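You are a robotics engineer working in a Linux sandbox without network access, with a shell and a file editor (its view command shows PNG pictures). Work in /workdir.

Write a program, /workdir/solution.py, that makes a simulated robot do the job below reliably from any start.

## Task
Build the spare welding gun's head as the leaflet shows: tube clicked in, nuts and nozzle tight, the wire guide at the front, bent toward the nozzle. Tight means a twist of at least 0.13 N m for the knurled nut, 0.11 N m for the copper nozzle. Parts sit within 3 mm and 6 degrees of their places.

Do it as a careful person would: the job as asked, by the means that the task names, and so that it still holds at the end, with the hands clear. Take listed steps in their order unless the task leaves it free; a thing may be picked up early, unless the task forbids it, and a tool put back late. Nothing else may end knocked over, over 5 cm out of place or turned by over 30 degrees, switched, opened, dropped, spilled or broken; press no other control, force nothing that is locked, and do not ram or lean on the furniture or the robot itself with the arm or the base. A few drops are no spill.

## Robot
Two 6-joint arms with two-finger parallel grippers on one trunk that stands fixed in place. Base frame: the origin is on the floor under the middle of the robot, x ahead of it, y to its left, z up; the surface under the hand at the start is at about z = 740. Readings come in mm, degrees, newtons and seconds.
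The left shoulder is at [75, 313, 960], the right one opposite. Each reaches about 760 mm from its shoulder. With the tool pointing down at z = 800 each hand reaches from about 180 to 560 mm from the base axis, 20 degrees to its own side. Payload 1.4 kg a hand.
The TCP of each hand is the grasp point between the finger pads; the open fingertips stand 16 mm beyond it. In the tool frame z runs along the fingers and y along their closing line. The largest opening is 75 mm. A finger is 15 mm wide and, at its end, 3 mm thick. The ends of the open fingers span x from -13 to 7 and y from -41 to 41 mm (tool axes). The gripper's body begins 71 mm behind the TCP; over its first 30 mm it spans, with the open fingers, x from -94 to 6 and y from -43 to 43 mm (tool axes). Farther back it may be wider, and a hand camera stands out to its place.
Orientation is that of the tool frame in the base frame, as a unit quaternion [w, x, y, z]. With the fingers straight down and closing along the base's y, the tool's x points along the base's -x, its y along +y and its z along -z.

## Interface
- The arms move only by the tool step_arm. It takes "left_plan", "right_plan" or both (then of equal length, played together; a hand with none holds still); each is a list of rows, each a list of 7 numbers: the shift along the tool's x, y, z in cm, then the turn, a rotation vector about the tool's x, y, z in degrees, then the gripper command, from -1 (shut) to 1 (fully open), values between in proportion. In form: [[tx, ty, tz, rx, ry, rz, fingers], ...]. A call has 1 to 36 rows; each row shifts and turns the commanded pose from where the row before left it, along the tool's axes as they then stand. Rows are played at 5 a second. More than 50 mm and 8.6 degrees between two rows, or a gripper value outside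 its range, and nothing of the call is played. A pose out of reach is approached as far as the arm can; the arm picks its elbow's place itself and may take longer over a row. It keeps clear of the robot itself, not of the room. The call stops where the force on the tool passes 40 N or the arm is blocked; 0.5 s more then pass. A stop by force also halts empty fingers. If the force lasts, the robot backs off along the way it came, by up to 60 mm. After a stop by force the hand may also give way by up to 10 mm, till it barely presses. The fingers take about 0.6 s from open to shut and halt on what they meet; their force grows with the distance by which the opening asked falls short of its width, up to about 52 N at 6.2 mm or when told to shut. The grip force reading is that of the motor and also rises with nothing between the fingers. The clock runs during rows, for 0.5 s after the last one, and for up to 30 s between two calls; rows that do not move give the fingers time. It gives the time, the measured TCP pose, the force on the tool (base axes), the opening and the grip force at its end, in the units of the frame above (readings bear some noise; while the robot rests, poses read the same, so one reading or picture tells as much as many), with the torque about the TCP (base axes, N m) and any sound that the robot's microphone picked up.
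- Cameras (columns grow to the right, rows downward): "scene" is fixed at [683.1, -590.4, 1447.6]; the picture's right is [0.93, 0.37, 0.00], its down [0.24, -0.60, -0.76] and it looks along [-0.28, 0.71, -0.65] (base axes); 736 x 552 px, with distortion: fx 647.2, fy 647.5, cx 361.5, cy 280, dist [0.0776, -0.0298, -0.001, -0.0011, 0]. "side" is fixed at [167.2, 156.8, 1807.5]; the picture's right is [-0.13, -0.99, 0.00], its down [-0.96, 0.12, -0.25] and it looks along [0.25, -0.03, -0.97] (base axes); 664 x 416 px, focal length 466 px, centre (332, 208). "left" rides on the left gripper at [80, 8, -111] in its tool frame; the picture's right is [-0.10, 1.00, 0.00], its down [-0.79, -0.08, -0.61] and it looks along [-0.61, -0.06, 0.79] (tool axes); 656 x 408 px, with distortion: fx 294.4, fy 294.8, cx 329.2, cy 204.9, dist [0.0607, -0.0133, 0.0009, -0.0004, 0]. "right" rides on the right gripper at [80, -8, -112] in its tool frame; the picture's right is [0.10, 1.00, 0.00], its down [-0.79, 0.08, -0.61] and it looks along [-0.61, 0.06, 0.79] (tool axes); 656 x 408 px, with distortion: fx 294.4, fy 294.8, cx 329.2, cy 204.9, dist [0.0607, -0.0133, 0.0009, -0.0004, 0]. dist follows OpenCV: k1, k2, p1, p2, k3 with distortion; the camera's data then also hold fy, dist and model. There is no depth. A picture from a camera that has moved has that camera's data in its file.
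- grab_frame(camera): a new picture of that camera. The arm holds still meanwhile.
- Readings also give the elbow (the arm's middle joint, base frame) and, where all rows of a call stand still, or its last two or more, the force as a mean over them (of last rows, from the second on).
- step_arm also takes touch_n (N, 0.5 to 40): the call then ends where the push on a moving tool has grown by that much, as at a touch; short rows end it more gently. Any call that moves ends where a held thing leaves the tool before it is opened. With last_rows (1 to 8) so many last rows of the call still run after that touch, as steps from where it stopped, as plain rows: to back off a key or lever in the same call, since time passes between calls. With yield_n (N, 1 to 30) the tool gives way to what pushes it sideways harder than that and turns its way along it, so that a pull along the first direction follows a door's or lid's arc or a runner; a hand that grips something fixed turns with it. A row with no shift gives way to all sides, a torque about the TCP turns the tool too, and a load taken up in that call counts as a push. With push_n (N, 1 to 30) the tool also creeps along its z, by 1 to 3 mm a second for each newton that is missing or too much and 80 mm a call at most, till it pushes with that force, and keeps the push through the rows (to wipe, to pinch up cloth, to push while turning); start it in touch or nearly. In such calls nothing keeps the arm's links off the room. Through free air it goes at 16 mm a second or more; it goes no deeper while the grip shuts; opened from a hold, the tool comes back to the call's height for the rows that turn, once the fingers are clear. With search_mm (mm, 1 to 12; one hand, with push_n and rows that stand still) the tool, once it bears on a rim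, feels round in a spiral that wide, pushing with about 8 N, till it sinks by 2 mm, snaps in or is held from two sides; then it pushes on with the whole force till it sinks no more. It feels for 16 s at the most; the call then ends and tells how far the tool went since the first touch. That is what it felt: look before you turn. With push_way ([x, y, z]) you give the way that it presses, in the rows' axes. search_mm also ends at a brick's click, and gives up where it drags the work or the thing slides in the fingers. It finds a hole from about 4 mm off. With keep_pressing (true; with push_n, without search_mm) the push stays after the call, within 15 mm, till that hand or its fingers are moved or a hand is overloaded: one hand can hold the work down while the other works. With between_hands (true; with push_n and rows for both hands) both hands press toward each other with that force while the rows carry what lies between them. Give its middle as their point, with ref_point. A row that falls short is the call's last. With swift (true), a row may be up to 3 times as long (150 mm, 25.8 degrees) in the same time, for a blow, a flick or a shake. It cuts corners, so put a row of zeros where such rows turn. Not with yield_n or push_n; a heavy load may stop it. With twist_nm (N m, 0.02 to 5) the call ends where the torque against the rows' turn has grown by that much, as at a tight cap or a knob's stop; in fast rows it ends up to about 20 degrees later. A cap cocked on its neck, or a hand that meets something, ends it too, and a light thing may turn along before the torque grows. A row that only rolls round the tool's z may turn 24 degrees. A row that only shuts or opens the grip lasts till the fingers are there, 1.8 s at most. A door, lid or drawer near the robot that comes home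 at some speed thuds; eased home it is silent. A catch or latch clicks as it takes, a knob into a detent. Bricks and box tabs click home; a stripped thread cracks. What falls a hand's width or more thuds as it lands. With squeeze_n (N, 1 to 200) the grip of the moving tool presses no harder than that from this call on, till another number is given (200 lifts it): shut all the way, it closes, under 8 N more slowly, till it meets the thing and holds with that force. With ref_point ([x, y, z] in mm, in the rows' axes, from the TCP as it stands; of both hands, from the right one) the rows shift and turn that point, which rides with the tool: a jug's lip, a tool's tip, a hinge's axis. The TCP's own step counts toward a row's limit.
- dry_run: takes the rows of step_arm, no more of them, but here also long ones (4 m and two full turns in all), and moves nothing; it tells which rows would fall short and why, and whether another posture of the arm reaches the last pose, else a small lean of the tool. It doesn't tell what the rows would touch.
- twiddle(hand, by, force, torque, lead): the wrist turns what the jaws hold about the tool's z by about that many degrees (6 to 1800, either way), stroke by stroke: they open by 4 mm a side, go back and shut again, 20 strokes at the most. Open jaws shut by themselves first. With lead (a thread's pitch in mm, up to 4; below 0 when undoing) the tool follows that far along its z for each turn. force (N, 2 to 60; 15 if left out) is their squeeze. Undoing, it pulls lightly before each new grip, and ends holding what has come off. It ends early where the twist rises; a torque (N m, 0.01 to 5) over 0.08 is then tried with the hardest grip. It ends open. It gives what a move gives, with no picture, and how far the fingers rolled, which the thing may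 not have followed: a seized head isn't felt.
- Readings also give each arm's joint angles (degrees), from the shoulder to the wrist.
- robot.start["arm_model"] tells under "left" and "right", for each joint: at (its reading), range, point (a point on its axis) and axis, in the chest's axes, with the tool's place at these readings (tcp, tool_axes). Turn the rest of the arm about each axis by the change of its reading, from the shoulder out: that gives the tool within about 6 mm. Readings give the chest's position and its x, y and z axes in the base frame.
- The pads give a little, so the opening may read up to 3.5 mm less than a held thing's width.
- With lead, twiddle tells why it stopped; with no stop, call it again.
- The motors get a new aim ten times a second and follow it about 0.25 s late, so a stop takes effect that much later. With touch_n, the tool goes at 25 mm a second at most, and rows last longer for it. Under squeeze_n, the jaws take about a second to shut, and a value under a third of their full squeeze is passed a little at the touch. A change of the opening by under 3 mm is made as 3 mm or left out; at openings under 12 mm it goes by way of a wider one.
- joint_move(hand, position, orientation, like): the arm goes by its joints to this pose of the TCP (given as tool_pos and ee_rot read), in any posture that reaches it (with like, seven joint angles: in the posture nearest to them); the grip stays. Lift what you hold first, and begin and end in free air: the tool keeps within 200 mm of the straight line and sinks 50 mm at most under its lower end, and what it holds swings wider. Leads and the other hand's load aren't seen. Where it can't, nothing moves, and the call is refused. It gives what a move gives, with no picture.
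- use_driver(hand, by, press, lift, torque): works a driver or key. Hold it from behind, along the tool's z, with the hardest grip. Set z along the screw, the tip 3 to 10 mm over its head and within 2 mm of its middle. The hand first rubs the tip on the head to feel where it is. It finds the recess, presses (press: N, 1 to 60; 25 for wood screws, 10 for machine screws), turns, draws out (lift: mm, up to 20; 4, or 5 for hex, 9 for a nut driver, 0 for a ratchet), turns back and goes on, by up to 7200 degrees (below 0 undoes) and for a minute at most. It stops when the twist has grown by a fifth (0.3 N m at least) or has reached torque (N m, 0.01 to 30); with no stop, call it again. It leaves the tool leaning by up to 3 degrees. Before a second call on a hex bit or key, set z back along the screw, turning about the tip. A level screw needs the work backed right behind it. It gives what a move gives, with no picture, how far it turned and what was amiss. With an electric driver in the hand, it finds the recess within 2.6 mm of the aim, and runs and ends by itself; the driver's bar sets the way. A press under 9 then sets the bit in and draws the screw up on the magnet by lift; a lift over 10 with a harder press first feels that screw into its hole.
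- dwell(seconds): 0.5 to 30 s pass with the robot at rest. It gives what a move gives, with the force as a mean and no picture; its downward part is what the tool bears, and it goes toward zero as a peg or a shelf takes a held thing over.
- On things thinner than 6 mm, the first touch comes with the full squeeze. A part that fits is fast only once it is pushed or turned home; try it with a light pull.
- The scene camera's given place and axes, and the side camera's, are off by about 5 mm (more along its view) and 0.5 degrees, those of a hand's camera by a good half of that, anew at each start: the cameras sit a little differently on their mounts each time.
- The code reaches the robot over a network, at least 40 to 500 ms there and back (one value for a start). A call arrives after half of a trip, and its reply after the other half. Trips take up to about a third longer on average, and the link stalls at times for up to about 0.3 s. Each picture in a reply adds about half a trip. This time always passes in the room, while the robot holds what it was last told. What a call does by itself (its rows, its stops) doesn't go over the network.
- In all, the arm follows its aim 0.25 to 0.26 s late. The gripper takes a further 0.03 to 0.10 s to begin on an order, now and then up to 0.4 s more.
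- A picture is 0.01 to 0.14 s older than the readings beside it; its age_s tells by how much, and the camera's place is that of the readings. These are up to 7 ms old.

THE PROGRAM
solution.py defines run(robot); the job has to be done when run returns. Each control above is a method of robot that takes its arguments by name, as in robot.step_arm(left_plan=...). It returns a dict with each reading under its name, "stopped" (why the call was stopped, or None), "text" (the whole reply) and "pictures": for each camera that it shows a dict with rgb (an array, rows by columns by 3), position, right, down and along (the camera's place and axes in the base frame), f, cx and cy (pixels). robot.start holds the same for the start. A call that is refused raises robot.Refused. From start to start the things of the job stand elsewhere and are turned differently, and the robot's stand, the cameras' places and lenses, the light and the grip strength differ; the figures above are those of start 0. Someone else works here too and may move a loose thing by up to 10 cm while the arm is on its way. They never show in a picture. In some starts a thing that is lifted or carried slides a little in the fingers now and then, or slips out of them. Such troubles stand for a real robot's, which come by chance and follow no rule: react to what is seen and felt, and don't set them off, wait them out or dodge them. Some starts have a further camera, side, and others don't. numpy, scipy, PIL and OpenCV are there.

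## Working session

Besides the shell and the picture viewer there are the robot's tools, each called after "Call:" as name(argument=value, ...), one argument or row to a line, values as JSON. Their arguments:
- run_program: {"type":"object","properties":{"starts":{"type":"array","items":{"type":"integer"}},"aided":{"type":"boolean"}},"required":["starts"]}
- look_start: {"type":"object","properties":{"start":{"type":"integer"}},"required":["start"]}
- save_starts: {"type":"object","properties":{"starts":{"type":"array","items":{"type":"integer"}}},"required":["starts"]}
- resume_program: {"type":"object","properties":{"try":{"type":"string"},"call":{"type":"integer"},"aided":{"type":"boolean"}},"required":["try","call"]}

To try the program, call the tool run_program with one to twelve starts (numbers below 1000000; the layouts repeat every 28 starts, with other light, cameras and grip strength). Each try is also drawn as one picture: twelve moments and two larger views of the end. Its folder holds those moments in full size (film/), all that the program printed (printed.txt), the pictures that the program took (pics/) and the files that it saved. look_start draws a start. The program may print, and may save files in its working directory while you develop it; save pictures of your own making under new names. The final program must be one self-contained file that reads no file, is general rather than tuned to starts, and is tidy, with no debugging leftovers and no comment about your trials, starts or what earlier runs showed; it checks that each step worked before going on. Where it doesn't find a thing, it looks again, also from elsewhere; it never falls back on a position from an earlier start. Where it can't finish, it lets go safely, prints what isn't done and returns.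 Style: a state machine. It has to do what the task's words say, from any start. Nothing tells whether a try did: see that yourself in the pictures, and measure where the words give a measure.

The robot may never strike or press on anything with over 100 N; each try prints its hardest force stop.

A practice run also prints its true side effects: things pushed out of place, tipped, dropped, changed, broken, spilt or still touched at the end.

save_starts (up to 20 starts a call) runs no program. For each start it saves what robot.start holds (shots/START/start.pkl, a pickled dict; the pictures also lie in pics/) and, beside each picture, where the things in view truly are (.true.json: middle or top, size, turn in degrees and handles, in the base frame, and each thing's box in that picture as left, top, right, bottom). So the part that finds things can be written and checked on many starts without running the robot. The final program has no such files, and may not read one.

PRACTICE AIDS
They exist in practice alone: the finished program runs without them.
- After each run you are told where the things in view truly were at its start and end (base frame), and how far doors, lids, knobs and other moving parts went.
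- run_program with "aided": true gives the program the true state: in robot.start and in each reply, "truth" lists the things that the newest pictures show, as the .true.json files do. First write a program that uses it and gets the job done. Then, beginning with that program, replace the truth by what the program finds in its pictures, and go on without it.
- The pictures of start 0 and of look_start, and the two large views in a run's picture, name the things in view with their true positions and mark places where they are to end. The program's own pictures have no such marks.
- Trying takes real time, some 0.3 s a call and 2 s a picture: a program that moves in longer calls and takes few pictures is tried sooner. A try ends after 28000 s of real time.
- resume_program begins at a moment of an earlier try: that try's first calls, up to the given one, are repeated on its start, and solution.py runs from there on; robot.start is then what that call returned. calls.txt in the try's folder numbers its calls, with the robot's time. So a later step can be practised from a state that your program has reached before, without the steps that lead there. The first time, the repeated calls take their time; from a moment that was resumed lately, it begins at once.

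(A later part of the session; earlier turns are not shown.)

```bash
cd /workdir; cat src/c_vision.py src/d_world.py
```

```text
# ---------------------------------------------------------------------------------------------
# Pictures: colours, edges, and the fit of a shape to them
# ---------------------------------------------------------------------------------------------

GAMMA = 2.2


def ramp(x, zero, one):
    return np.clip((x - zero) / (one - zero), 0, 1)


def colour_maps(rgb):
    """How much each pixel looks like each material, judged against the table's wood."""
    logs = np.log(cv2.GaussianBlur(rgb.astype(np.float32), (0, 0), 0.9) + 6)
    tones = np.dstack([logs[..., 0] - logs[..., 1], logs[..., 2] - logs[..., 1], logs.mean(2)])
    wood = (np.abs(tones[..., 0] - 0.2) < 0.17) & (np.abs(tones[..., 1] + 0.42) < 0.16) & (tones[..., 2] > 3.9)
    tones -= np.median(tones[wood], 0) if wood.sum() > 2000 else (0.2, -0.41, 4.8)
    red, blue, light = np.moveaxis(tones, 2, 0)
    plain = ramp(red, -0.55, -0.42) * ramp(red, 0.15, 0.0) * ramp(blue, 0.72, 0.58)
    return {
        "green": ramp(red, -0.4, -0.65) * ramp(blue, 0.45, 0.25),
        "blue": ramp(red, -0.35, -0.55) * ramp(blue, 0.4, 0.6),
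        "red": ramp(red, 0.5, 0.7) * ramp(blue, -0.45, -0.3),
        "copper": ramp(red, 0.1, 0.22) * ramp(red, 0.85, 0.7) * ramp(blue, 0.1, 0.0),
        "brass": ramp(blue, -0.08, -0.2) * ramp(red, 0.32, 0.22) * ramp(red, -0.25, -0.12),
        "grey": plain * ramp(blue, 0.08, 0.17) * ramp(light, -0.8, -0.55),
        "dark": plain * np.maximum(ramp(blue, -0.05, 0.08) * ramp(light, -0.25, -0.55),
                                   ramp(blue, -0.22, -0.12) * ramp(light, -0.95, -1.2)),
        "white": plain * ramp(red, -0.24, -0.18) * ramp(blue, 0.12, 0.2) * ramp(light, -0.1, 0.1),
        "wood": ramp(np.abs(red), 0.16, 0.1) * ramp(np.abs(blue), 0.17, 0.1) * ramp(light, -1.2, -0.9),
    }


class Picture:
    """Works in the camera's frame. Its screens are (shape, pose) pairs that may stand in the way."""

    def __init__(self, data):
        self.rgb = data["rgb"]
        self.size = np.array(self.rgb.shape[1::-1])
        self.focal = np.array([data["f"], data.get("fy", data["f"])])
        self.centre = np.array([data["cx"], data["cy"]]) - 0.5
        self.dist = np.array(data.get("dist", np.zeros(5)), float)
        self.light = cv2.GaussianBlur((self.rgb.astype(np.float32) / 128) ** GAMMA * 128, (0, 0), 0.6)
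        self.colours = colour_maps(self.rgb)
        self.screens = []

    def pixels(self, points):
        flat = np.clip(points[..., :2] / np.maximum(points[..., 2:], 1), -1.7, 1.7)
        x, y = flat[..., 0], flat[..., 1]
        k1, k2, p1, p2, k3 = self.dist
        r = x * x + y * y
        gain = 1 + r * (k1 + r * (k2 + r * k3))
        return np.stack([x * gain + 2 * p1 * x * y + p2 * (r + 2 * x * x),
                         y * gain + p1 * (r + 2 * y * y) + 2 * p2 * x * y], -1) * self.focal + self.centre

    def rays(self, pixels):
        rays = np.c_[(pixels - self.centre) / self.focal, np.ones(len(pixels))]
        for _ in range(5):
            rays[:, :2] += 0.9 * (pixels - self.pixels(rays)) / self.focal
        return rays

    def shows(self, shape, pose, points):
        """Which points of the shape are in the picture with nothing in front of them."""
        spots = apply(pose, points)
        seen = (spots[:, 2] > 30) & (np.abs(self.pixels(spots) - self.size / 2) < self.size / 2 - 5).all(1)
        seen[seen] = ~shape.hides(points[seen], inverse(pose)[:3, 3])
        for screen, place in self.screens:
            back = inverse(place)
            seen[seen] = ~screen.hides(apply(back, spots[seen]), back[:3, 3], 1.0, 2.5)
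        return seen

    def edge_offsets(self, pixels, normals, reach):
        """The strongest edges across each pixel: how far along the normal, and how clear (0 to 1)."""
        steps = np.arange(-reach - 1.5, reach + 1.51, 0.5)
        profile = 0
        for aside in (-1, 0, 1):
            line = (pixels + aside * normals[:, ::-1] * [-1, 1])[:, None] + steps[:, None] * normals[:, None]
            profile += cv2.remap(self.light, line.astype(np.float32), None, cv2.INTER_CUBIC,
                                 borderMode=cv2.BORDER_REPLICATE) / 3
        rise = profile[:, 2:] - profile[:, :-2]
        mean = rise.mean(2)
        slope = np.sqrt(mean ** 2 + 1.5 * ((rise - mean[..., None]) ** 2).sum(2))
        a, b, c = slope[:, :-2], slope[:, 1:-1], slope[:, 2:]
        contrast = b / GAMMA / (np.maximum(profile[:, 2:-2].mean(2), 4) / 128) ** (1 - 1 / GAMMA)
        contrast *= (b >= a) & (b > c)
        offsets = steps[2:-2] + 0.25 * (a - c) / np.minimum(a - 2 * b + c, -1e-6)
        best = np.argsort(-contrast, 1)[:, :2 + int(reach / 3)]
        return np.take_along_axis(offsets, best, 1), ramp(np.take_along_axis(contrast, best, 1), 2, 9)

    def edge_model(self, shape, pose):
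        """Pixels and normals of the visible edges, and how they move with a twist of the shape."""
        points, tangents = shape.edges(inverse(pose)[:3, 3])
        seen = self.shows(shape, pose, points)
        points, tangents = points[seen], tangents[seen]
        pixels = self.pixels(apply(pose, points))
        rates = np.stack([self.pixels(apply(pose, points + 0.1 * e)) - pixels for e in np.eye(3)], 1) * 10
        along = np.einsum("ni,nij->nj", tangents, rates)
        normals = along[:, ::-1] * [-1, 1] / (norm(along)[:, None] + 1e-9)
        pull = np.einsum("nij,nj->ni", rates, normals)
        long = norm(along) > 0.25 * norm(pull)
        return pixels[long], normals[long], np.c_[pull, np.cross(points, pull) * RAD][long]

    def colour_share(self, shape, pose):
        """The share of the visible surface that has the shape's colour."""
        points, normals, colours = shape.skin
        sight = inverse(pose)[:3, 3] - points
        facing = (normals * sight).sum(1) / norm(sight)
        seen = (facing > 0.1) & self.shows(shape, pose, points + 0.3 * normals)
        x, y = self.pixels(apply(pose, points[seen])).round().astype(int).T
        likeness = np.array([self.colours[c][j, i] for c, i, j in zip(colours[seen], x, y)])
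        return likeness @ facing[seen] / facing[seen].sum() if seen.any() else 0.0

    def silhouette(self, solids, pose, size, corner=(0, 0)):
        mask = np.zeros(size[::-1], np.uint8)
        for solid in solids:
            spots = apply(pose, solid.corners)
            if spots[:, 2].min() > 5:
                outline = cv2.convexHull(((self.pixels(spots) - corner) * 8).astype(np.int32))
                cv2.fillConvexPoly(mask, outline, 1, cv2.LINE_8, 3)
        return mask


class Match:
    """The fit of a shape's edges to a picture, from a guess of its pose and that guess's covariance."""

    NOISE, STARTS = 0.6, 240

    def __init__(self, picture, shape, guess, spread):
        self.pose, self.samples, self.quality = guess, 0, 0.0
        self.firmness, self.pull = np.zeros((6, 6)), np.zeros(6)
        prior = np.linalg.inv(spread)
        rng = np.random.default_rng(1)
        for narrowing in (1.0, 0.25, 0.0, 0.0):
            pixels, normals, rates = picture.edge_model(shape, self.pose)
            if len(pixels) < 8:
                return
            blur = narrowing * np.sqrt(np.einsum("ni,ij,nj->n", rates, spread, rates)).mean()
            offsets, clear = picture.edge_offsets(pixels, normals, round(min(2 + 3 * blur, 30)))
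            starts = rng.multivariate_normal(np.zeros(6), spread, 1 + int(self.STARTS * min(blur / 3, 1)))
            starts[0] = 0
            home = untwist(inverse(self.pose) @ guess)
            step, weights, aims = self._descend(rates, offsets, clear, narrowing * starts, home, prior, blur)
            self.pose = self.pose @ twist(step)
        self.samples, self.quality = len(pixels), weights.mean()
        weights = weights / self.NOISE ** 2
        self.firmness = rates.T @ (rates * weights[:, None])
        self.pull = rates.T @ (weights * (aims - rates @ step))

    def _descend(self, rates, offsets, clear, steps, home, prior, blur):
        squares = (rates[:, :, None] * rates[:, None]).reshape(-1, 36)
        for width in np.geomspace(min(0.7 + 0.5 * blur, 3.5), 0.6, 7):
            near = clear * np.exp(-0.5 * ((offsets - (steps @ rates.T)[..., None]) / width) ** 2)
            found = near.sum(2)
            weights = found / (found + 0.12)
            aims = (near * offsets).sum(2) / (found + 1e-12)
            away = steps - home
            score = 0.5 * np.log1p(found / 0.25).sum(1) - 0.5 * ((away @ prior) * away).sum(1)
            keep = np.argsort(-score)[:1 + int(0.6 * len(steps))]
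            weights, aims = weights[keep], aims[keep]
            trust = weights / max(width, self.NOISE) ** 2
            steps = np.linalg.solve((trust @ squares).reshape(-1, 6, 6) + prior,
                                    ((trust * aims) @ rates + prior @ home)[..., None])[..., 0]
        return steps[0], weights[0], aims[0]


# ---------------------------------------------------------------------------------------------
# The estimate of the room: one Kalman filter over the arms' errors and the things' poses
# ---------------------------------------------------------------------------------------------

TABLE_HEIGHT = 740.0
FINGERS, PALM, OPEN_JAWS = {side: finger_shape(side) for side in (-1, 1)}, palm_shape(), open_jaws_shape()


def variances(*sigmas):
    return np.diag(np.square(np.array(sigmas, float)))


class Node:
    """An uncertain pose; span names its six numbers in the filter."""

    def __init__(self, pose, span):
        self.pose, self.span = pose, span


class Belief:
    def __init__(self):
        self.cov, self.nodes = np.zeros((0, 0)), []

    def add(self, pose, cov):
        self.cov = np.pad(self.cov, (0, 6))
        self.nodes.append(Node(pose, slice(len(self.cov) - 6, len(self.cov))))
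        self.reset(self.nodes[-1], pose, cov)
        return self.nodes[-1]

    def reset(self, node, pose, cov):
        self.fade(node, 0.0, cov)
        node.pose = pose

    def fade(self, node, keep, cov):
        self.cov[node.span] *= keep
        self.cov[:, node.span] *= keep
        self.cov[node.span, node.span] += (1 - keep ** 2) * cov

    def loosen(self, node, cov):
        self.cov[node.span, node.span] += cov

    def rates(self, chain):
        """The twist of a chain's end, in the gun's frame, for each number of the filter."""
        rates = np.zeros((6, len(self.cov)))
        for node, pose in chain:
            rates[:, node.span] = adjoint(pose)
        return rates

    def fuse(self, relation, pose, firmness, pull):
        """Takes in a measured pose; relation() gives its expected value and that value's rates."""
        moved = np.zeros(len(self.cov))
        for _ in range(3):
            expected, rates = relation()
            gap = untwist(inverse(pose) @ expected) - rates @ moved
            gain = self.cov @ rates.T @ np.linalg.inv(np.eye(6) + firmness @ rates @ self.cov @ rates.T)
            step = gain @ (pull - firmness @ gap) - moved
            for node in self.nodes:
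                node.pose = node.pose @ twist(step[node.span])
            moved += step
        self.cov -= gain @ firmness @ rates @ self.cov
        self.cov = (self.cov + self.cov.T) / 2


class ArmModel:
    """Where the tool and its camera truly are for given joint readings."""

    SWAY, PLAY = variances(0.7, 0.9, 0.7, 0.13, 0.13, 0.13), variances(3, 3, 3, 1.2, 1.2, 1.2)

    def __init__(self, hand, belief, base):
        self.hand, self.belief, self.base = hand, belief, base
        self.foot = belief.add(arm_foot(hand), variances(4, 4, 4, 0.6, 0.6, 0.6))
        self.flaws = []
        for axis, sigma in zip((2, 1, 1, 1, 0, 2), (1.2, 1.2, 1.5, 3.0, 1.5, 1.5)):
            self.flaws.append(belief.add(np.eye(4), variances(0.7, 0.4, 1.2, *np.where(np.arange(3) == axis, sigma, 0.15))))
        self.flaws.append(belief.add(np.eye(4), self.SWAY))
        self.mount = belief.add(camera_mount(hand), variances(2.5, 2.5, 4, 0.35, 0.35, 0.35))
        self.q, self.gap = None, FULL_GAP

    def follow(self, q, gap):
        """The part of the error that the joints don't explain, such as their play, changes as the arm moves."""
        if self.q is not None:
            keep = math.exp(-norm(q - self.q) / 30)
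            sway = self.flaws[-1]
            sway.pose = blend(np.eye(4), sway.pose, keep)
            self.belief.fade(sway, min(keep, 0.8) if norm(q - self.q) > 0.3 else keep, self.SWAY)
        self.q, self.gap = q, gap

    def doubt(self):
        """Allows for a joint that has gone through its play."""
        self.belief.loosen(self.flaws[-1], self.PLAY)

    def poses(self, q):
        foot = self.base.pose @ self.foot.pose
        return [foot @ pose for pose in links(self.hand, q, [flaw.pose for flaw in self.flaws])]

    def chain(self):
        return [(self.base, self.base.pose), (self.foot, self.base.pose @ self.foot.pose),
                *zip(self.flaws, self.poses(self.q))]

    def camera_chain(self):
        chain = self.chain()
        return chain + [(self.mount, chain[-1][1] @ self.mount.pose)]

    @property
    def tool(self):
        return self.poses(self.q)[-1]

    @property
    def camera(self):
        return self.tool @ self.mount.pose

    @property
    def home(self):
        """Where the arm's foot stands."""
        return (self.base.pose @ self.foot.pose)[:3, 3]

    def joints(self, tool, rounds=3):
        aim = inverse(self.base.pose @ self.foot.pose) @ tool
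        for _ in range(rounds):
            aim = aim @ inverse(self.poses(joints_for(self.hand, aim))[-1]) @ tool
        return joints_for(self.hand, aim)

    def gripper(self, tool, gap):
        return [(PALM, tool)] + [(FINGERS[side], tool @ shift(y=side * gap / 2)) for side in FINGERS]


class Thing:
    """Rests are the ways it can lie on the table, each with the turn after which it looks the same."""

    def __init__(self, name, shape, rests):
        self.name, self.shape, self.rests = name, shape, rests
        self.vivid = shape.solids[0].colour in ("green", "blue", "red")
        self.shiny = any(solid.colour in ("grey", "brass") for solid in shape.solids)
        self.node = None
        self.known = self.fitted = False
        self.holder = None

    def chain(self):
        if self.holder is None:
            return [(self.node, self.node.pose)]
        chain = self.holder.chain()
        return chain + [(self.node, chain[-1][1] @ self.node.pose)]

    @property
    def pose(self):
        return self.chain()[-1][1]


def on_table(pose, slide, spin, lift=0.2, tip=0.2):
    """Covariance, in a thing's own frame, of sliding and spinning on a level surface."""
    A = np.kron(np.eye(2), pose[:3, :3].T)
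    return A @ variances(slide, slide, lift, tip, tip, spin) @ A.T


def in_hand(part, slide, swing, across=0.0, cant=0.0):
    """Covariance, in a held part's own frame, of sliding and swinging between the pads."""
    A = adjoint(inverse(part.node.pose))
    return A @ variances(slide, across, slide, cant, swing, cant) @ A.T


class View(Picture):
    """A picture of a hand's camera, tied to the estimate of the room."""

    def __init__(self, data, arm, room):
        super().__init__(data)
        self.arm, self.room, self.belief = arm, room, room.belief

    def _screen_for(self, thing):
        bodies = self.room.screens(thing) + [body for arm in self.room.arms for body in arm.gripper(arm.tool, arm.gap)]
        back = inverse(self.arm.camera)
        self.screens = [(shape, back @ pose) for shape, pose in bodies]

    def _relation(self, chain):
        camera = self.arm.camera_chain()
        rates = self.belief.rates(chain) - self.belief.rates(camera)
        return inverse(camera[-1][1]) @ chain[-1][1], adjoint(inverse(chain[-1][1])) @ rates

    def _fuse(self, chain, match):
        """The edge samples share their errors, so they count for less than their number."""
        eye = inverse(match.pose)[:3, 3]
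        floor = variances(0.12, 0.12, 0.12, 0.1, 0.1, 0.1)
        floor[:3, :3] += np.outer(eye, eye) * 0.003 ** 2
        soften = np.linalg.inv((1 + match.samples / 20) * np.eye(6) + match.firmness @ floor)
        self.belief.fuse(lambda: self._relation(chain()), match.pose, soften @ match.firmness, soften @ match.pull)

    def spread(self, chain):
        pose, rates = self._relation(chain)
        return pose, 2.0 * rates @ self.belief.cov @ rates.T + variances(0.3, 0.3, 0.3, 0.2, 0.2, 0.2)

    def measure_jaws(self):
        self.screens = []
        match = Match(self, OPEN_JAWS, *self.spread(self.arm.chain()))
        if match.quality > 0.6:
            self._fuse(self.arm.chain, match)
        return match.quality > 0.6

    def showing(self, thing):
        """How many of the thing's edge samples the picture should show."""
        self._screen_for(thing)
        return len(self.edge_model(thing.shape, inverse(self.arm.camera) @ thing.pose)[0])

    def measure(self, thing, guess=None, least=0.55, jolt=None):
        """Refines the estimate with the thing's edges; false if it isn't where it is expected.
        Jolt is the covariance of a sudden shift, which is believed only if it fits clearly better."""
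        self._screen_for(thing)
        pose, spread = guess or self.spread(thing.chain())
        calm = match = Match(self, thing.shape, pose, spread)
        if jolt is not None:
            jolted = Match(self, thing.shape, pose, spread + jolt)
            match = jolted if jolted.quality > calm.quality + 0.08 else calm
        if not self.accepts(thing, match, least):
            return False
        if match is not calm:
            self.belief.loosen(thing.node, jolt)
        self._fuse(thing.chain, match)
        return True

    def accepts(self, thing, match, least):
        """Clear edges make up for a lack of colour, above all on shiny metal."""
        colour = min(0.45, 2.5 * (0.82 - match.quality)) if thing.shiny else min(0.4, 3 * (0.88 - match.quality))
        return match.samples >= 15 and match.quality >= least and self.colour_share(thing.shape, match.pose) >= colour

    def likeliest(self, thing, poses):
        """The pose near which the thing fits best; the first one is favoured."""
        self._screen_for(thing)
        back, spread = inverse(self.arm.camera), self.spread(thing.chain())[1]
        matches = [Match(self, thing.shape, back @ pose, spread) for pose in poses]
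        merits = [match.quality * self.accepts(thing, match, 0.5) for match in matches]
        return poses[np.argmax(merits + 0.06 * (np.arange(len(poses)) == 0))]

    def on_level(self, pixels, height):
        camera = self.arm.camera
        rays = self.rays(np.atleast_2d(pixels)) @ camera[:3, :3].T
        return camera[:3, 3] + rays * (height - camera[2, 3]) / np.minimum(rays[:, 2:], -1e-3)

    def _free(self):
        """The pixels in which no known thing can hide the one looked for."""
        hidden = np.zeros(self.size[::-1], np.uint8)
        for shape, pose in self.screens:
            hidden |= self.silhouette([s for s in shape.solids if s.colour != "wood"], pose, self.size)
        return 1 - cv2.dilate(hidden, np.ones((5, 5))).astype(np.float32)

    def _candidates(self, shape, rests):
        """Poses on the table whose outline covers a patch of the shape's colours, the best first."""
        free = self._free()
        maps = (free * np.max([self.colours[solid.colour] for solid in shape.solids], 0), free,
                free * (1 - np.maximum(self.colours["wood"], self.colours["brass"])))
        blobs = np.uint8(free * self.colours[shape.solids[0].colour] > 0.5)
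        _, _, stats, centres = cv2.connectedComponentsWithStats(cv2.morphologyEx(blobs, cv2.MORPH_CLOSE, np.ones((3, 3))))
        found = []
        for area, centre in zip(stats[1:, cv2.CC_STAT_AREA], centres[1:]):
            for rest in rests if area > 25 else ():
                found += sorted(self._covers(shape, *rest, area, centre, maps), key=lambda c: -c[0])[:3]
        return sorted((c for c in found if c[0] > 0.35), key=lambda c: -c[0])

    def _covers(self, shape, rest, period, area, centre, maps):
        camera = self.arm.camera
        points, _, colours = shape.skin
        middle = apply(rest, points[colours == shape.solids[0].colour].mean(0))
        spot = self.on_level(centre, middle[2])[0]
        if norm(spot - camera[:3, 3]) > 750:
            return
        for yaw in np.arange(0, period, 12):
            pose = shift(*spot) @ turn(2, yaw) @ shift(*-middle) @ rest
            corners = self.pixels(apply(inverse(camera) @ pose, shape.corners))
            corner = np.floor(corners.min(0) - 6)
            size = np.ceil(corners.max(0) + 7 - corner).astype(int)
            mask = self.silhouette(shape.solids, inverse(camera) @ pose, size, corner)
            if size.max() > 600 or not 0.12 < area / (mask.sum() + 1) < 2.5:
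                continue
            reach = 3 + size.max() // 5
            ring = cv2.dilate(mask, np.ones((11, 11))) - cv2.dilate(mask, np.ones((3, 3)))
            covered, shown, foreign = (
                cv2.matchTemplate(cv2.warpAffine(image, np.c_[np.eye(2), reach - corner], (size + 2 * reach).tolist()),
                                  np.float32(kernel / kernel.sum()), cv2.TM_CCORR)
                for image, kernel in zip(maps, (mask, mask, ring)))
            _, best, _, place = cv2.minMaxLoc(covered / (0.7 * shown + 0.3) * (1 - 0.9 * foreign))
            best *= min(1, 1.5 * mask.sum() / area)
            yield best, shift(*self.on_level(centre + place - reach, middle[2])[0] - spot) @ pose

    def find(self, thing, rests, least=0.3):
        """Searches the table for a thing; gives its pose and the guess from which to measure it."""
        self._screen_for(thing)
        best, back = (least / 2 if thing.vivid else least, None), inverse(self.arm.camera)
        for cover, pose in self._candidates(thing.shape, rests)[:3 + 3 * len(rests)]:
            eye = inverse(back @ pose)[:3, 3]
            spread = on_table(pose, 0.008 * norm(eye), 7, 1.5, 2.5)
            spread[:3, :3] += np.outer(eye, eye) * 0.02 ** 2
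            match = Match(self, thing.shape, back @ pose, spread)
            merit = match.quality * cover * self.colour_share(thing.shape, match.pose)
            if match.samples >= 30 and match.quality > 0.62 and merit > best[0]:
                best = merit, (pose, (match.pose, spread / 9))
        return best[1]

    def find_sheet(self, sheet, width):
        """The pose of a sheet that stands on the table, from the line where white meets wood."""
        self._screen_for(sheet)
        rim = (self._free() * self.colours["white"] > 0.5) & (cv2.dilate(self.colours["wood"], np.ones((5, 5))) > 0.8)
        spots = self.on_level(np.argwhere(rim)[:, ::-1], 0)[:, :2]
        spots = spots[norm(spots - self.arm.camera[:2, 3]) < 750]
        best = (60, None)
        for yaw in np.arange(-50, 51.0) if len(spots) else ():
            along, away = (spots @ turn(2, yaw)[:2, :2]).T
            counts, marks = np.histogram(away, np.arange(-1500, 1500, 3))
            line = marks[np.convolve(counts, np.ones(3), "same").argmax()] + 1.5
            on_line = np.sort(along[np.abs(away - line) < 5])
            if len(on_line) > best[0]:
                ends = on_line[[4, -5]]
                best = len(on_line), turn(2, yaw) @ shift(ends.mean(), line) if abs(np.ptp(ends) - width) < 35 else None
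        return best[1]
```

```bash
cd /workdir; cat src/e_motion.py src/f_parts.py
```

```text
# ---------------------------------------------------------------------------------------------
# Moving the arms
# ---------------------------------------------------------------------------------------------

CAMERA_BODY, WRIST_BODY, FOREARM_BODY, PLATFORM = camera_shape(), wrist_shape(), forearm_shape(), platform_shape()
PARKED = np.array([-20.0, -12.0, 100.0, 65.0, 90.0, 0.0])
STANDOFF = 40.0
STIFFNESS = np.array([80, 80, 80, 10, 10, 10]) * 1000 * RAD ** 2
TRUNK = np.array([(x, y, z) for x, z in ((170, 830), (170, 873), (110, 873)) for y in range(-430, 431, 20)]
                 + [(*apply(arm_foot(hand) @ turn(2, a), 70 * EX)[:2], z)
                    for hand in HANDS for a in range(-90, 91, 18) for z in range(890, 1000, 25)])


class Trouble(Exception):
    """A step did not work."""


def backed_off(tool, upward, distance=STANDOFF):
    """The open hand comes and goes along its fingers or, where that is blocked, from above."""
    return shift(z=distance) @ tool if upward else tool @ shift(z=-distance)


class Arm(ArmModel):
    """The motors lag behind their command, so both the command and the readings are kept."""

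    def __init__(self, hand, room):
        super().__init__(hand, room.belief, room.base)
        self.room, self.load, self.grip = room, None, None
        self.opening = self.told_opening = self.hold_gap = FULL_GAP
        self.read()
        self.command = self.aim = self.q

    def reading(self, name):
        return np.array(self.room.readings[f"{self.hand}_{name}"])

    def read(self):
        T = shift(*self.reading("tool_pos"))
        T[:3, :3] = Rotation.from_quat(np.roll(self.reading("ee_rot"), -1)).as_matrix()
        self.follow(joints_for(self.hand, inverse(arm_foot(self.hand)) @ T), float(self.reading("finger_gap")))

    def bodies(self, q, gap):
        poses = self.poses(q)
        bodies = self.gripper(poses[-1], gap) + [(CAMERA_BODY, poses[-1]), (WRIST_BODY, poses[3]), (FOREARM_BODY, poses[2])]
        return bodies + ([(self.load.shape, poses[-1] @ self.load.node.pose)] if self.load else [])

    def height(self, q, gap):
        return np.min([shape.height(poses) for shape, poses in self.bodies(q, gap)], 0)

    def clearance(self, q, gap, points, most):
        """For each row of joint angles, how far the arm and its load stay from the points."""
        return np.min([shape.clearance(poses, points, most) for shape, poses in self.bodies(q, gap)], 0)

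    def step(self, rows, command=None, **options):
        """Plays rows of shifts (mm) and turns, which end at command; gives the reason of a stop, if any."""
        grip, self.told_opening = 2 * self.opening / FULL_GAP - 1, self.opening
        plan = [[*map(float, np.array(row) * [0.1, 0.1, 0.1, 1, 1, 1]), float(grip)] for row in rows]
        reply = self.room.call("step_arm", **{f"{self.hand}_plan": plan}, **options)
        stopped = reply["stopped"] or ("out of reach" if "out of reach" in reply["text"] else None)
        if stopped or command is not None:
            self.command = self.aim = self.q if stopped else command
        if self.load and self.gap < self.hold_gap - min(5, self.hold_gap / 2):
            part = self.load
            self.unload()
            part.known = False
            raise Trouble(f"the {part.name} slipped out of the fingers")
        return stopped

    def take_on(self, part, grasp):
        """From now on the part rides with the tool, whose pose in the part's frame is grasp."""
        part.holder, self.load, self.hold_gap = self, part, self.gap
        part.node.pose = self.grip = inverse(grasp)

    def unload(self):
        part = self.load
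        self.belief.reset(part.node, part.pose, variances(2, 2, 2, 2, 2, 2))
        part.holder = self.load = None

    def still(self, rows=1, **options):
        return self.step(np.zeros((rows, 6)), **options)

    def shut(self, squeeze):
        self.opening = 0.0
        self.still(2, squeeze_n=squeeze)

    def play(self, path, pace=44.0, spin=7.8, **options):
        """Takes the command through these joint angles, by at most pace (mm) and spin (degrees) a row.
        A new opening of the jaws is made first."""
        knots = np.vstack([self.command, np.clip(path, *JOINT_RANGE.T)])
        dense = np.vstack([np.linspace(a, b, 12, endpoint=False) for a, b in zip(knots, knots[1:])] + [knots[-1:]])
        poses = links(self.hand, dense)[-1]
        moves = inverse(poses[:-1]) @ poses[1:]
        effort = np.maximum(norm(moves[:, :3, 3]) / pace, Rotation.from_matrix(moves[:, :3, :3]).magnitude() / RAD / spin)
        done = np.r_[0, np.cumsum(effort + 1e-9)]
        rates = np.ones(math.ceil(done[-1]))
        if len(rates) > 2:
            rates = np.r_[0.5, rates[1:], 0.7, 0.3]
        if self.opening != self.told_opening:
            rates = np.r_[0, rates]
        marks = np.r_[0, np.cumsum(rates)] / rates.sum() * done[-1]
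        stations = np.stack([np.interp(marks, done, column) for column in dense.T], 1)
        poses = links(self.hand, stations)[-1]
        rows = [untwist(move).round(6) for move in inverse(poses[:-1]) @ poses[1:]]
        for first in range(0, len(rows), 36):
            stopped = self.step(rows[first:first + 36], stations[min(first + 36, len(rows))], **options)
            if stopped:
                return stopped
        return None

    def line(self, start, goal):
        count = 2 + int(norm(goal[:3, 3] - start[:3, 3]) / 12)
        return self.joints(np.array([blend(start, goal, s) for s in np.linspace(0, 1, count)]))

    def glide(self, *goals, pace=15.0, gain=1.0, **options):
        """Moves straight through poses. The command keeps its lead over the last aim, and makes up for
        a share (gain) of what the tool has fallen short of that aim."""
        start = self.aim + gain * (self.q - self.aim)
        stations = (self.poses(start)[-1],) + goals
        path = np.vstack([self.line(a, b)[1:] for a, b in zip(stations, goals)])
        stopped = self.play(path + self.command - start, pace, **options)
        if not stopped:
            self.aim = path[-1]
        return stopped

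    def settle(self, goal, across, along, tries=5):
        """Corrects the command until the tool is within across (level) and along (upright) mm of a pose."""
        for attempt in range(tries + 1):
            miss = self.tool[:3, 3] - goal[:3, 3]
            tilt = norm(untwist(inverse(goal) @ self.tool)[3:])
            if norm(miss[:2]) < across and abs(miss[2]) < along and tilt < 1.0:
                return True
            if attempt < tries and self.glide(goal, gain=0.8):
                break
        return False

    def advance(self, goal, upward, slack, look):
        """Closes in on a pose in steps, since the joints lag evenly as long as they keep their way. Before the fingers
        pass the part, look() gives the pose anew, and the sideways error is brought under slack (mm)."""
        def station(distance):
            return backed_off(goal, upward, distance) @ shift(y=aside)

        def step_to(distance, gain=0.8):
            if self.glide(station(distance), pace=8, gain=gain):
                raise Trouble(f"the {self.hand} hand was stopped")
            return norm((self.tool - station(distance))[:3, 3]) < 6.5

        for aside in (0, 1.2, -1.2):
            step_to(30, 0 if aside else 0.8)
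            step_to(19)
            for _ in range(4):
                goal = look()
                if abs(untwist(inverse(station(19)) @ self.tool)[1]) < slack:
                    break
                step_to(19, 0.7)
            step_to(9)
            if step_to(4) and step_to(0):
                self.settle(goal, 2.5, 1.5, 2)
                return
        raise Trouble(f"something is in the way of the {self.hand} hand")

    def bear(self, point, force):
        """Adds to the force (N) with which a point of the load bears on something. The command leads
        by as much as the soft joints yield, so the hand keeps its place and its lean."""
        spots, aim = apply(self.poses(self.q + 0.01 * np.eye(7, 6))[-1], apply(inverse(self.tool), point)), self.aim
        lead = (spots[:6] - spots[6]) @ force / 0.01 / STIFFNESS
        stopped = self.play([self.command + lead], 14, 3)
        if not stopped:
            self.aim = aim
        return stopped

    def press(self, point, forces):
        """Bears down with each force in turn, until the load clicks, and eases off again."""
        rest, aim, clicks = self.command, self.aim, self.room.clicks
        for more in np.diff(forces, prepend=0):
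            if self.bear(point, -more * EZ) or self.room.clicks > clicks:
                break
        self.play([rest], 25, 5)
        self.aim = aim
        return self.room.clicks > clicks

    def resync(self):
        """Sets the command to where the tool is, if the robot lets it."""
        T = arm_foot(self.hand) @ links(self.hand, self.q)[-1]
        with contextlib.suppress(Trouble):
            self.room.call("joint_move", hand=self.hand, position=T[:3, 3].tolist(),
                           orientation=np.roll(Rotation.from_matrix(T[:3, :3]).as_quat(), 1).tolist(),
                           like=np.insert(self.q, 2, 0).tolist())
            self.command = self.aim = self.q

    def ways_up(self, q):
        """Ways to gain height, each with a cost: at the shoulder, perhaps after rising straight."""
        risen = self.joints(shift(z=45) @ self.poses(q)[-1])
        return [(lift + cost, [*knots, np.clip(knots[-1] + np.array([0, -1, 0, 0.8, 0, 0]) * lift, *JOINT_RANGE.T)])
                for cost, knots in [(0, [q])] + [(20, [q, risen])] * int(joint_room(risen) > 1) for lift in (0, 6, 13, 22, 33)]

    def route(self, goal):
        """The lowest way to these joint angles that stays clear of everything."""
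        points = self.room.obstacles()
        gap = self.gap if self.load else max(self.gap, self.opening)
        ways = [(a + b, up + down[::-1]) for a, up in self.ways_up(self.q) for b, down in self.ways_up(goal)]
        best = (-np.inf, None)
        for _, knots in sorted(ways, key=lambda way: way[0]):
            path = np.vstack([np.linspace(a, b, 2 + int(np.abs(b - a).max() / 2)) for a, b in zip(knots, knots[1:])])
            tips = self.poses(path)[-1][:, :3, 3]
            gaps = np.minimum(self.clearance(path, gap, points, 30), self.height(path, gap))
            wanted = np.minimum(gaps[0] + 0.2 * norm(tips - tips[0]), gaps[-1] + 0.2 * norm(tips - tips[-1])) - 2
            spare = np.mean([(gaps - np.minimum(wanted, enough)).min() for enough in (8, 25)])
            best = max(best, (spare, knots[1:]), key=lambda b: b[0])
            if (gaps >= np.minimum(wanted, 25)).all():
                return knots[1:]
        if best[0] < -9:
            raise Trouble(f"no clear way for the {self.hand} arm")
        return best[1]

    def travel(self, goal):
        """Only one arm is over the table at a time."""
        if goal is not PARKED:
            self.room.arms[1 - HANDS.index(self.hand)].park()
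        self.play(self.route(goal))
        if norm((self.tool - self.poses(goal)[-1])[:3, 3]) > 30:
            self.resync()
            raise Trouble(f"the {self.hand} arm did not get to its goal")

    def park(self):
        if np.abs(self.q - PARKED).max() > 5:
            self.travel(PARKED)


class Room:
    """The robot, its latest readings, and everything that is known about the things."""

    def __init__(self, robot):
        self.robot, self.readings = robot, dict(robot.start)
        self.belief = Belief()
        self.base = self.belief.add(shift(z=-TABLE_HEIGHT), variances(0.1, 0.1, 3, 0.1, 0.1, 0.1))
        self.arms = [Arm(hand, self) for hand in HANDS]
        self.things, self.clicks = [], 0

    def add(self, thing):
        thing.node = self.belief.add(np.eye(4), np.zeros((6, 6)))
        self.things.append(thing)
        return thing

    def call(self, name, **arguments):
        try:
            reply = getattr(self.robot, name)(**arguments)
        except self.robot.Refused as refusal:
            raise Trouble(f"{name} was refused: {refusal}") from refusal
        self.readings.update(reply)
        heard = reply["text"].partition("heard:")[2]
        self.clicks += "snap" in heard or "click" in heard
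        for arm in self.arms:
            arm.read()
        return reply

    def obstacles(self, without=None):
        bodies = [t for t in self.things if t.known and t.holder is None and t is not without]
        points = [apply(t.pose, np.vstack([t.shape.skin[0], t.shape.corners])) for t in bodies]
        return np.vstack([apply(self.base.pose, TRUNK)] + points)

    def screens(self, without):
        return [(t.shape, t.pose) for t in self.things if t.known and t is not without] + [(PLATFORM, self.base.pose)]

    def hidden(self, point, eyes, without=None):
        """From which eyes a point is hidden by something that isn't close to it."""
        ends = [(shape, apply(inverse(pose), eyes), apply(inverse(pose), point)) for shape, pose in self.screens(without)]
        return np.any([shape.hides(eyes, point, 8, 0) for shape, eyes, point in ends if shape.distance(point[None]) > 30], 0)

    def view(self, arm):
        reply = self.call("grab_frame", camera=arm.hand)
        return View(reply["pictures"][arm.hand], arm, self)


# ---------------------------------------------------------------------------------------------
# The parts, the ways to hold them, and the choice of hand and grasp
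# ---------------------------------------------------------------------------------------------

UPRIGHT, ON_SIDE, UPSIDE_DOWN = np.eye(4), turn(0, 90), turn(0, 180)
MOVE_COST = 9.0
TILTS, DEPTHS = [*range(-170, 30, 10), *range(24, 60, 4), *range(60, 181, 10)], (0, 4, 7, 10, 12, 14, 16)
SQUARE, SWINGING = [(0, 18), (0, 9)], [(0, 11)]
SKEWED = SQUARE + [(skew, 14 + 0.6 * abs(skew)) for skew in (-45, -36, -24, -12, 12, 24, 36, 45)]


class Grasps:
    """Ways to hold a part. Each has a frame on the part, the tool's pose in that frame, a width and a cost."""

    def __init__(self, ways):
        self.holds, self.hands, self.widths, self.costs = (np.array(column) for column in zip(*ways))

    def avoid(self, k):
        """Makes a grasp that has failed dearer, and those like it."""
        alike = self.hands[:, :3, 2] @ self.hands[k, :3, 2] > math.cos(13 * RAD)
        self.costs += (self.widths == self.widths[k]) * (3 + 3 * alike)


def carrying_grasps(holds):
    """A hold is a point of the part, the azimuths to come from, the width there and a cost."""
    grasps = Grasps([(shift(*point), tool_axes(azimuth, tilt) @ shift(x=2, z=-depth), width, cost + 0.25 * depth)
                     for point, azimuths, width, cost in holds for azimuth in azimuths for tilt in TILTS for depth in DEPTHS])
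    lifts = 2.2 - FINGERS[1].height(grasps.holds @ grasps.hands)
    lifts *= (lifts > 0) & (lifts < 5) & (norm(grasps.hands[:, :3, 3]) > 13)
    grasps.hands, grasps.costs = shift(z=lifts) @ grasps.hands, grasps.costs + 0.25 * lifts
    return grasps


def turning_grasps(height, width):
    """The fingers reach down to a height on a round part, with their lowest edge across its axis."""
    tilts = np.arange(-20, 91, 5)
    hands = tool_axes(0, tilts) @ shift(-FINGER_FRONT * np.minimum(tilts / 45, 1), 0, np.maximum(tilts - 45, 0) / 6 - FINGER_TIP)
    return Grasps([(shift(z=height), shift(z=-FINGERS[1].height(hand)) @ hand, width, 0) for hand in hands])


class Part(Thing):
    """The part goes to place, on its host, by sinking from rise mm above it; it looks the same when
    turned by period. Its first three rests are steady enough to plan with."""

    def __init__(self, name, kind, shape, rests, period, holds, host, place, rise):
        super().__init__(name, shape, [(shift(z=-shape.height(pose)) @ pose, p) for pose, p in rests])
        self.kind, self.host, self.place, self.rise = kind, host, place, rise
        self.turns, self.grasps = turn(2, np.arange(0, 360, period)), carrying_grasps(holds)
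        self.fast = self.loose_fit = kind in ("plate", "arm", "wire")

    @property
    def goal(self):
        """Its place, given where its host truly sits."""
        return self.place if self.host is None else self.host.pose @ inverse(self.host.place) @ self.place

    @property
    def likely_rests(self):
        """Its first rest and the one it was last seen in; the nozzle is as likely to lie as to stand."""
        return [rest for k, rest in enumerate(self.rests)
                if k == 0 or self.kind == "nozzle" or rest[0][2, :3] @ self.pose[2, :3] > 0.9]

    @property
    def over_head(self):
        return norm((self.pose - self.goal)[:2, 3]) < 40 and self.pose[2, 3] > SEAT - 10


def parts_in_order():
    """The leaflet's steps."""
    parts, level = [], SEAT
    for name, colour, height in (("collimator lens", "green", 12), ("focus lens", "blue", 12), ("seal frame", "dark", 9),
                                 ("cover glass", "red", 12), ("front plate", "grey", 12)):
        boss = name == "front plate"
        parts.append(Part(name, "plate", plate_shape(colour, height, boss),
                          [(UPRIGHT, 180), (ON_SIDE, 360 if boss else 180)] + [(UPSIDE_DOWN, 180)] * boss, 180,
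                          [((x, y, height / 2), (azimuth,), width, cost) for x, y, azimuth, width, cost in
                           ((0, 0, 0, 40, 0), (-22, 0, 0, 40, 6), (0, 0, 90, 72, 9), (0, -11, 90, 72, 12))],
                          None, shift(z=level), STUD_TOP - level))
        level += height
    front, socket = parts[-1], level - 6
    nuts = [Part("knurled nut", "nut", nut_shape(), [(UPRIGHT, 1), (ON_SIDE, 360), (UPSIDE_DOWN, 1)], 15,
                 [((0, 0, 15), (0,), 20, 0), ((0, 0, 19), (0,), 20, 1)], None, shift(x=x, z=level), STUD_TOP - level)
            for x in (-STUD_X, STUD_X)]
    tube = Part("scale tube", "tube", tube_shape(), [(ON_SIDE, 360), (UPRIGHT, 1)], 15,
                [((0, 0, 50), (0,), 15, 0)], front, shift(z=socket), 18)
    walls = [(apply(turn(2, side), (12, -2 * way, 9)), (side + 90 * way,), 3.5, 8) for side in (0, 90, 180) for way in (-1, 1)]
    guide = Part("guide arm", "arm", guide_arm_shape(), [(UPRIGHT, 360)], 360,
                 [((0, -30, 6), (90, 270), 17.7, 0), ((0, 0, 6), (90, 270), 27.5, 1), ((0, -15.7, 6), (0, 180), 58.9, 2)] + walls,
                 front, shift(z=level), 65)
    nozzle = Part("copper nozzle", "nozzle", nozzle_shape(), [(UPRIGHT, 1), (turn(0, 108), 360)], 15,
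                  [((0, 0, 7), (0,), 22, 0)], tube, shift(z=socket + 63), 8)
    wire = Part("wire guide", "wire", wire_guide_shape(),
                [(pose, 360) for pose in (turn(1, 90), turn(1, -90), ON_SIDE, turn(0, -78.7), UPRIGHT)], 360,
                [((0, 0, 32), (0, 90, 180, 270), 13, 0)], guide, shift(y=SOCKET_Y, z=socket), 18)
    return parts + nuts + [tube, guide, nozzle, wire]


class Reach:
    """What each grasp of a part costs one arm at one pose. There is a row for each turn of the part that looks
    the same and each style of the jaws: their skew, to which a flat part turns as they shut, and their extra opening.
    The slow test for room around the hand is made on demand."""

    def __init__(self, arm, part, grasps, pose, rise, styles, fitting=False):
        self.arm, self.part, self.pose, self.rise, self.widths = arm, part, pose, rise, grasps.widths
        self.turns = np.repeat(part.turns, len(styles), 0)
        skews, extras = np.tile(styles, (len(part.turns), 1)).T[..., None]
        self.tools = pose @ self.turns[:, None] @ grasps.holds @ turn(2, skews) @ grasps.hands
        self.openings = np.minimum(grasps.widths + extras, FULL_GAP)
        skews = np.broadcast_to(np.abs(skews), self.openings.shape)
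        tilts = 180 - lean(self.tools)
        self.own = skews / 6 + 1.5 * (extras < 10) + (tilts / 32) ** 2 + fitting * 14 * ramp(tilts, 32, 52)
        self.costs, self.upward = np.full(tilts.shape, np.inf), np.zeros(tilts.shape, bool)
        self.tested = False
        able = (FINGERS[1].height(self.tools) > 0) & (CAMERA_BODY.height(self.tools) > 0) & (tilts < 105)
        able &= (skews == 0) | (grasps.widths < 50)
        self.costs[able] = self.own[able] + self._cost(joint_room(arm.joints(self.tools[able], 1)), 12)

    @staticmethod
    def _cost(free, clear):
        """Grazing something is a last resort."""
        cost = 6 / np.maximum(clear, 0.8) + (clear < 0.8) * (35 - 10 * clear) + 50 / np.maximum(free, 3)
        return np.where((clear > -1.5) & (free > 3), cost, np.inf)

    def test(self):
        arm, able = self.arm, np.isfinite(self.costs)
        others = arm.room.obstacles(self.part)
        with_part = np.vstack([others, apply(self.pose, self.part.shape.skin[0])])

        def cost_at(moved, points, gaps=self.openings):
            q, gaps = arm.joints(moved(self.tools[able]), 1), np.broadcast_to(gaps, able.shape)[able]
            return self._cost(joint_room(q), np.minimum(arm.clearance(q, gaps, points, 12), 2 * arm.height(q, gaps) - 1.5))

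        self.costs[able] = cost_at(lambda T: T, with_part)
        able = np.isfinite(self.costs)
        outs = np.array([np.maximum(*(cost_at(lambda T: backed_off(T, upward, d), with_part) for d in (18, STANDOFF))) + upward
                         for upward in (False, True)])
        holding = [cost_at(lambda T: shift(z=z) @ T, others, self.widths) for z in (0, self.rise + 10)]
        eyes = apply(backed_off(self.tools[able], False), arm.mount.pose[:3, 3])
        blind = arm.room.hidden(apply(self.pose, self.part.shape.corners).mean(0), eyes, self.part)
        self.costs[able] = self.own[able] + 10 * blind + np.max([self.costs[able], outs.min(0), *holding], 0)
        self.upward[able] = outs.argmin(0)
        self.tested = True


class Move:
    """One arm takes a part by one grasp, and either sets it down at a stop or, with none, fits it."""

    def __init__(self, start, end, k, fitting):
        self.arm, self.part, grasps = start.arm, start.part, start.part.grasps
        first, second = start.costs[:, k].argmin(), end.costs[:, k].argmin()
        self.approach, self.opening = inverse(start.pose) @ start.tools[first, k], start.openings[first, k]
        self.grasp, self.width = start.turns[first] @ grasps.holds[k] @ grasps.hands[k], grasps.widths[k]
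        self.index, self.lift, self.release = k, start.rise + 10, end.openings[second, k]
        self.in_upward, self.out_upward = start.upward[first, k], end.upward[second, k]
        self.spin = end.turns[second] @ inverse(start.turns[first])
        self.stop = None if fitting else end.pose

    @property
    def goal(self):
        return (self.part.goal if self.stop is None else self.stop) @ self.spin


def cheapest_way(part, places):
    """Places hold a Reach for each arm; gives the cost and the moves from the first place to the last."""
    costs = np.array([[reach.costs.min(0) for reach in place] for place in places]).reshape(len(places), -1)
    own = np.tile(part.grasps.costs, len(HANDS)) + MOVE_COST
    togo, ways = np.r_[np.full(len(places) - 1, np.inf), 0], [[] for _ in places]
    for _ in range(3):
        ends = (costs + togo[:, None]).argmin(0)
        totals = costs + own + (costs + togo[:, None]).min(0)
        ways = [[(i, ends[k], *divmod(k, len(part.grasps.costs)))] + ways[ends[k]] if totals[i, k] < togo[i] else ways[i]
                for i, k in enumerate(totals.argmin(1))]
        togo = np.minimum(togo, totals.min(1))
    return togo[0], [(places[i][arm], places[j][arm], grasp) for i, j, arm, grasp in ways[0]]


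def next_move(room, part, stops):
    """The first move of the best way to a part's place; a way by the table is sought if the direct one is poor."""
    def place(*where):
        return [Reach(arm, part, part.grasps, *where) for arm in room.arms]

    flat, raised = part.kind in ("plate", "arm") and abs(part.pose[2, 2]) > 0.9, part.shape.height(part.pose) > 4
    places = [place(part.pose, 22 * raised, SKEWED if flat else SQUARE), place(part.goal, part.rise, SQUARE, True)]
    for poses in ([], stops):
        places[1:1] = [place(pose, 10, SQUARE[:1]) for pose in poses]
        while True:
            cost, way = cheapest_way(part, places)
            untested = {reach for move in way for reach in move[:2] if not reach.tested}
            if not untested:
                break
            for reach in untested:
                reach.test()
        if cost < 2 * MOVE_COST + 12:
            break
    if not way:
        raise Trouble(f"neither hand can take the {part.name}")
    return Move(*way[0], len(way) == 1)


def table_stops(room, part, ground, rests):
    """Poses in which a part may be set down: on free spots amid the points known to be table."""
    grid = np.mgrid[-400:400:15, -300:300:15].reshape(2, -1).T
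    sides = ConvexHull(ground).equations
    grid = grid[(grid @ sides[:, :2].T + sides[:, 2]).max(1) < 0]
    gaps = cKDTree(room.obstacles(part)[:, :2]).query(grid)[0]
    spots = {tuple(grid[(norm(grid - apply(room.base.pose, (370, y, 0))[:2]) + 5 * np.maximum(75 - gaps, 0)).argmin()])
             for y in (-170, 0, 170)}
    return [shift(*spot) @ turn(2, yaw) @ rest for spot in spots for rest, period in rests
            for yaw in np.arange(0, period, 20)]


def resting_place(room, arm, ground):
    """Where a held part can best be left on the table, however it lies in the hand."""
    part = arm.load
    poses = (np.array(table_stops(room, part, ground, part.rests))[:, None] @ part.turns).reshape(-1, 4, 4)
    sunk = np.maximum(1.5 - arm.height(arm.joints(poses @ inverse(part.node.pose), 1), arm.gap), 1.5) - 1.5
    poses = shift(z=sunk) @ poses
    q = arm.joints(poses @ inverse(part.node.pose), 1)
    free = np.minimum(joint_room(q), 2 * arm.clearance(q, arm.gap + 18, room.obstacles(), 10))
    return poses[(3 * sunk + 60 / np.maximum(free, 0.1)).argmin()]
```

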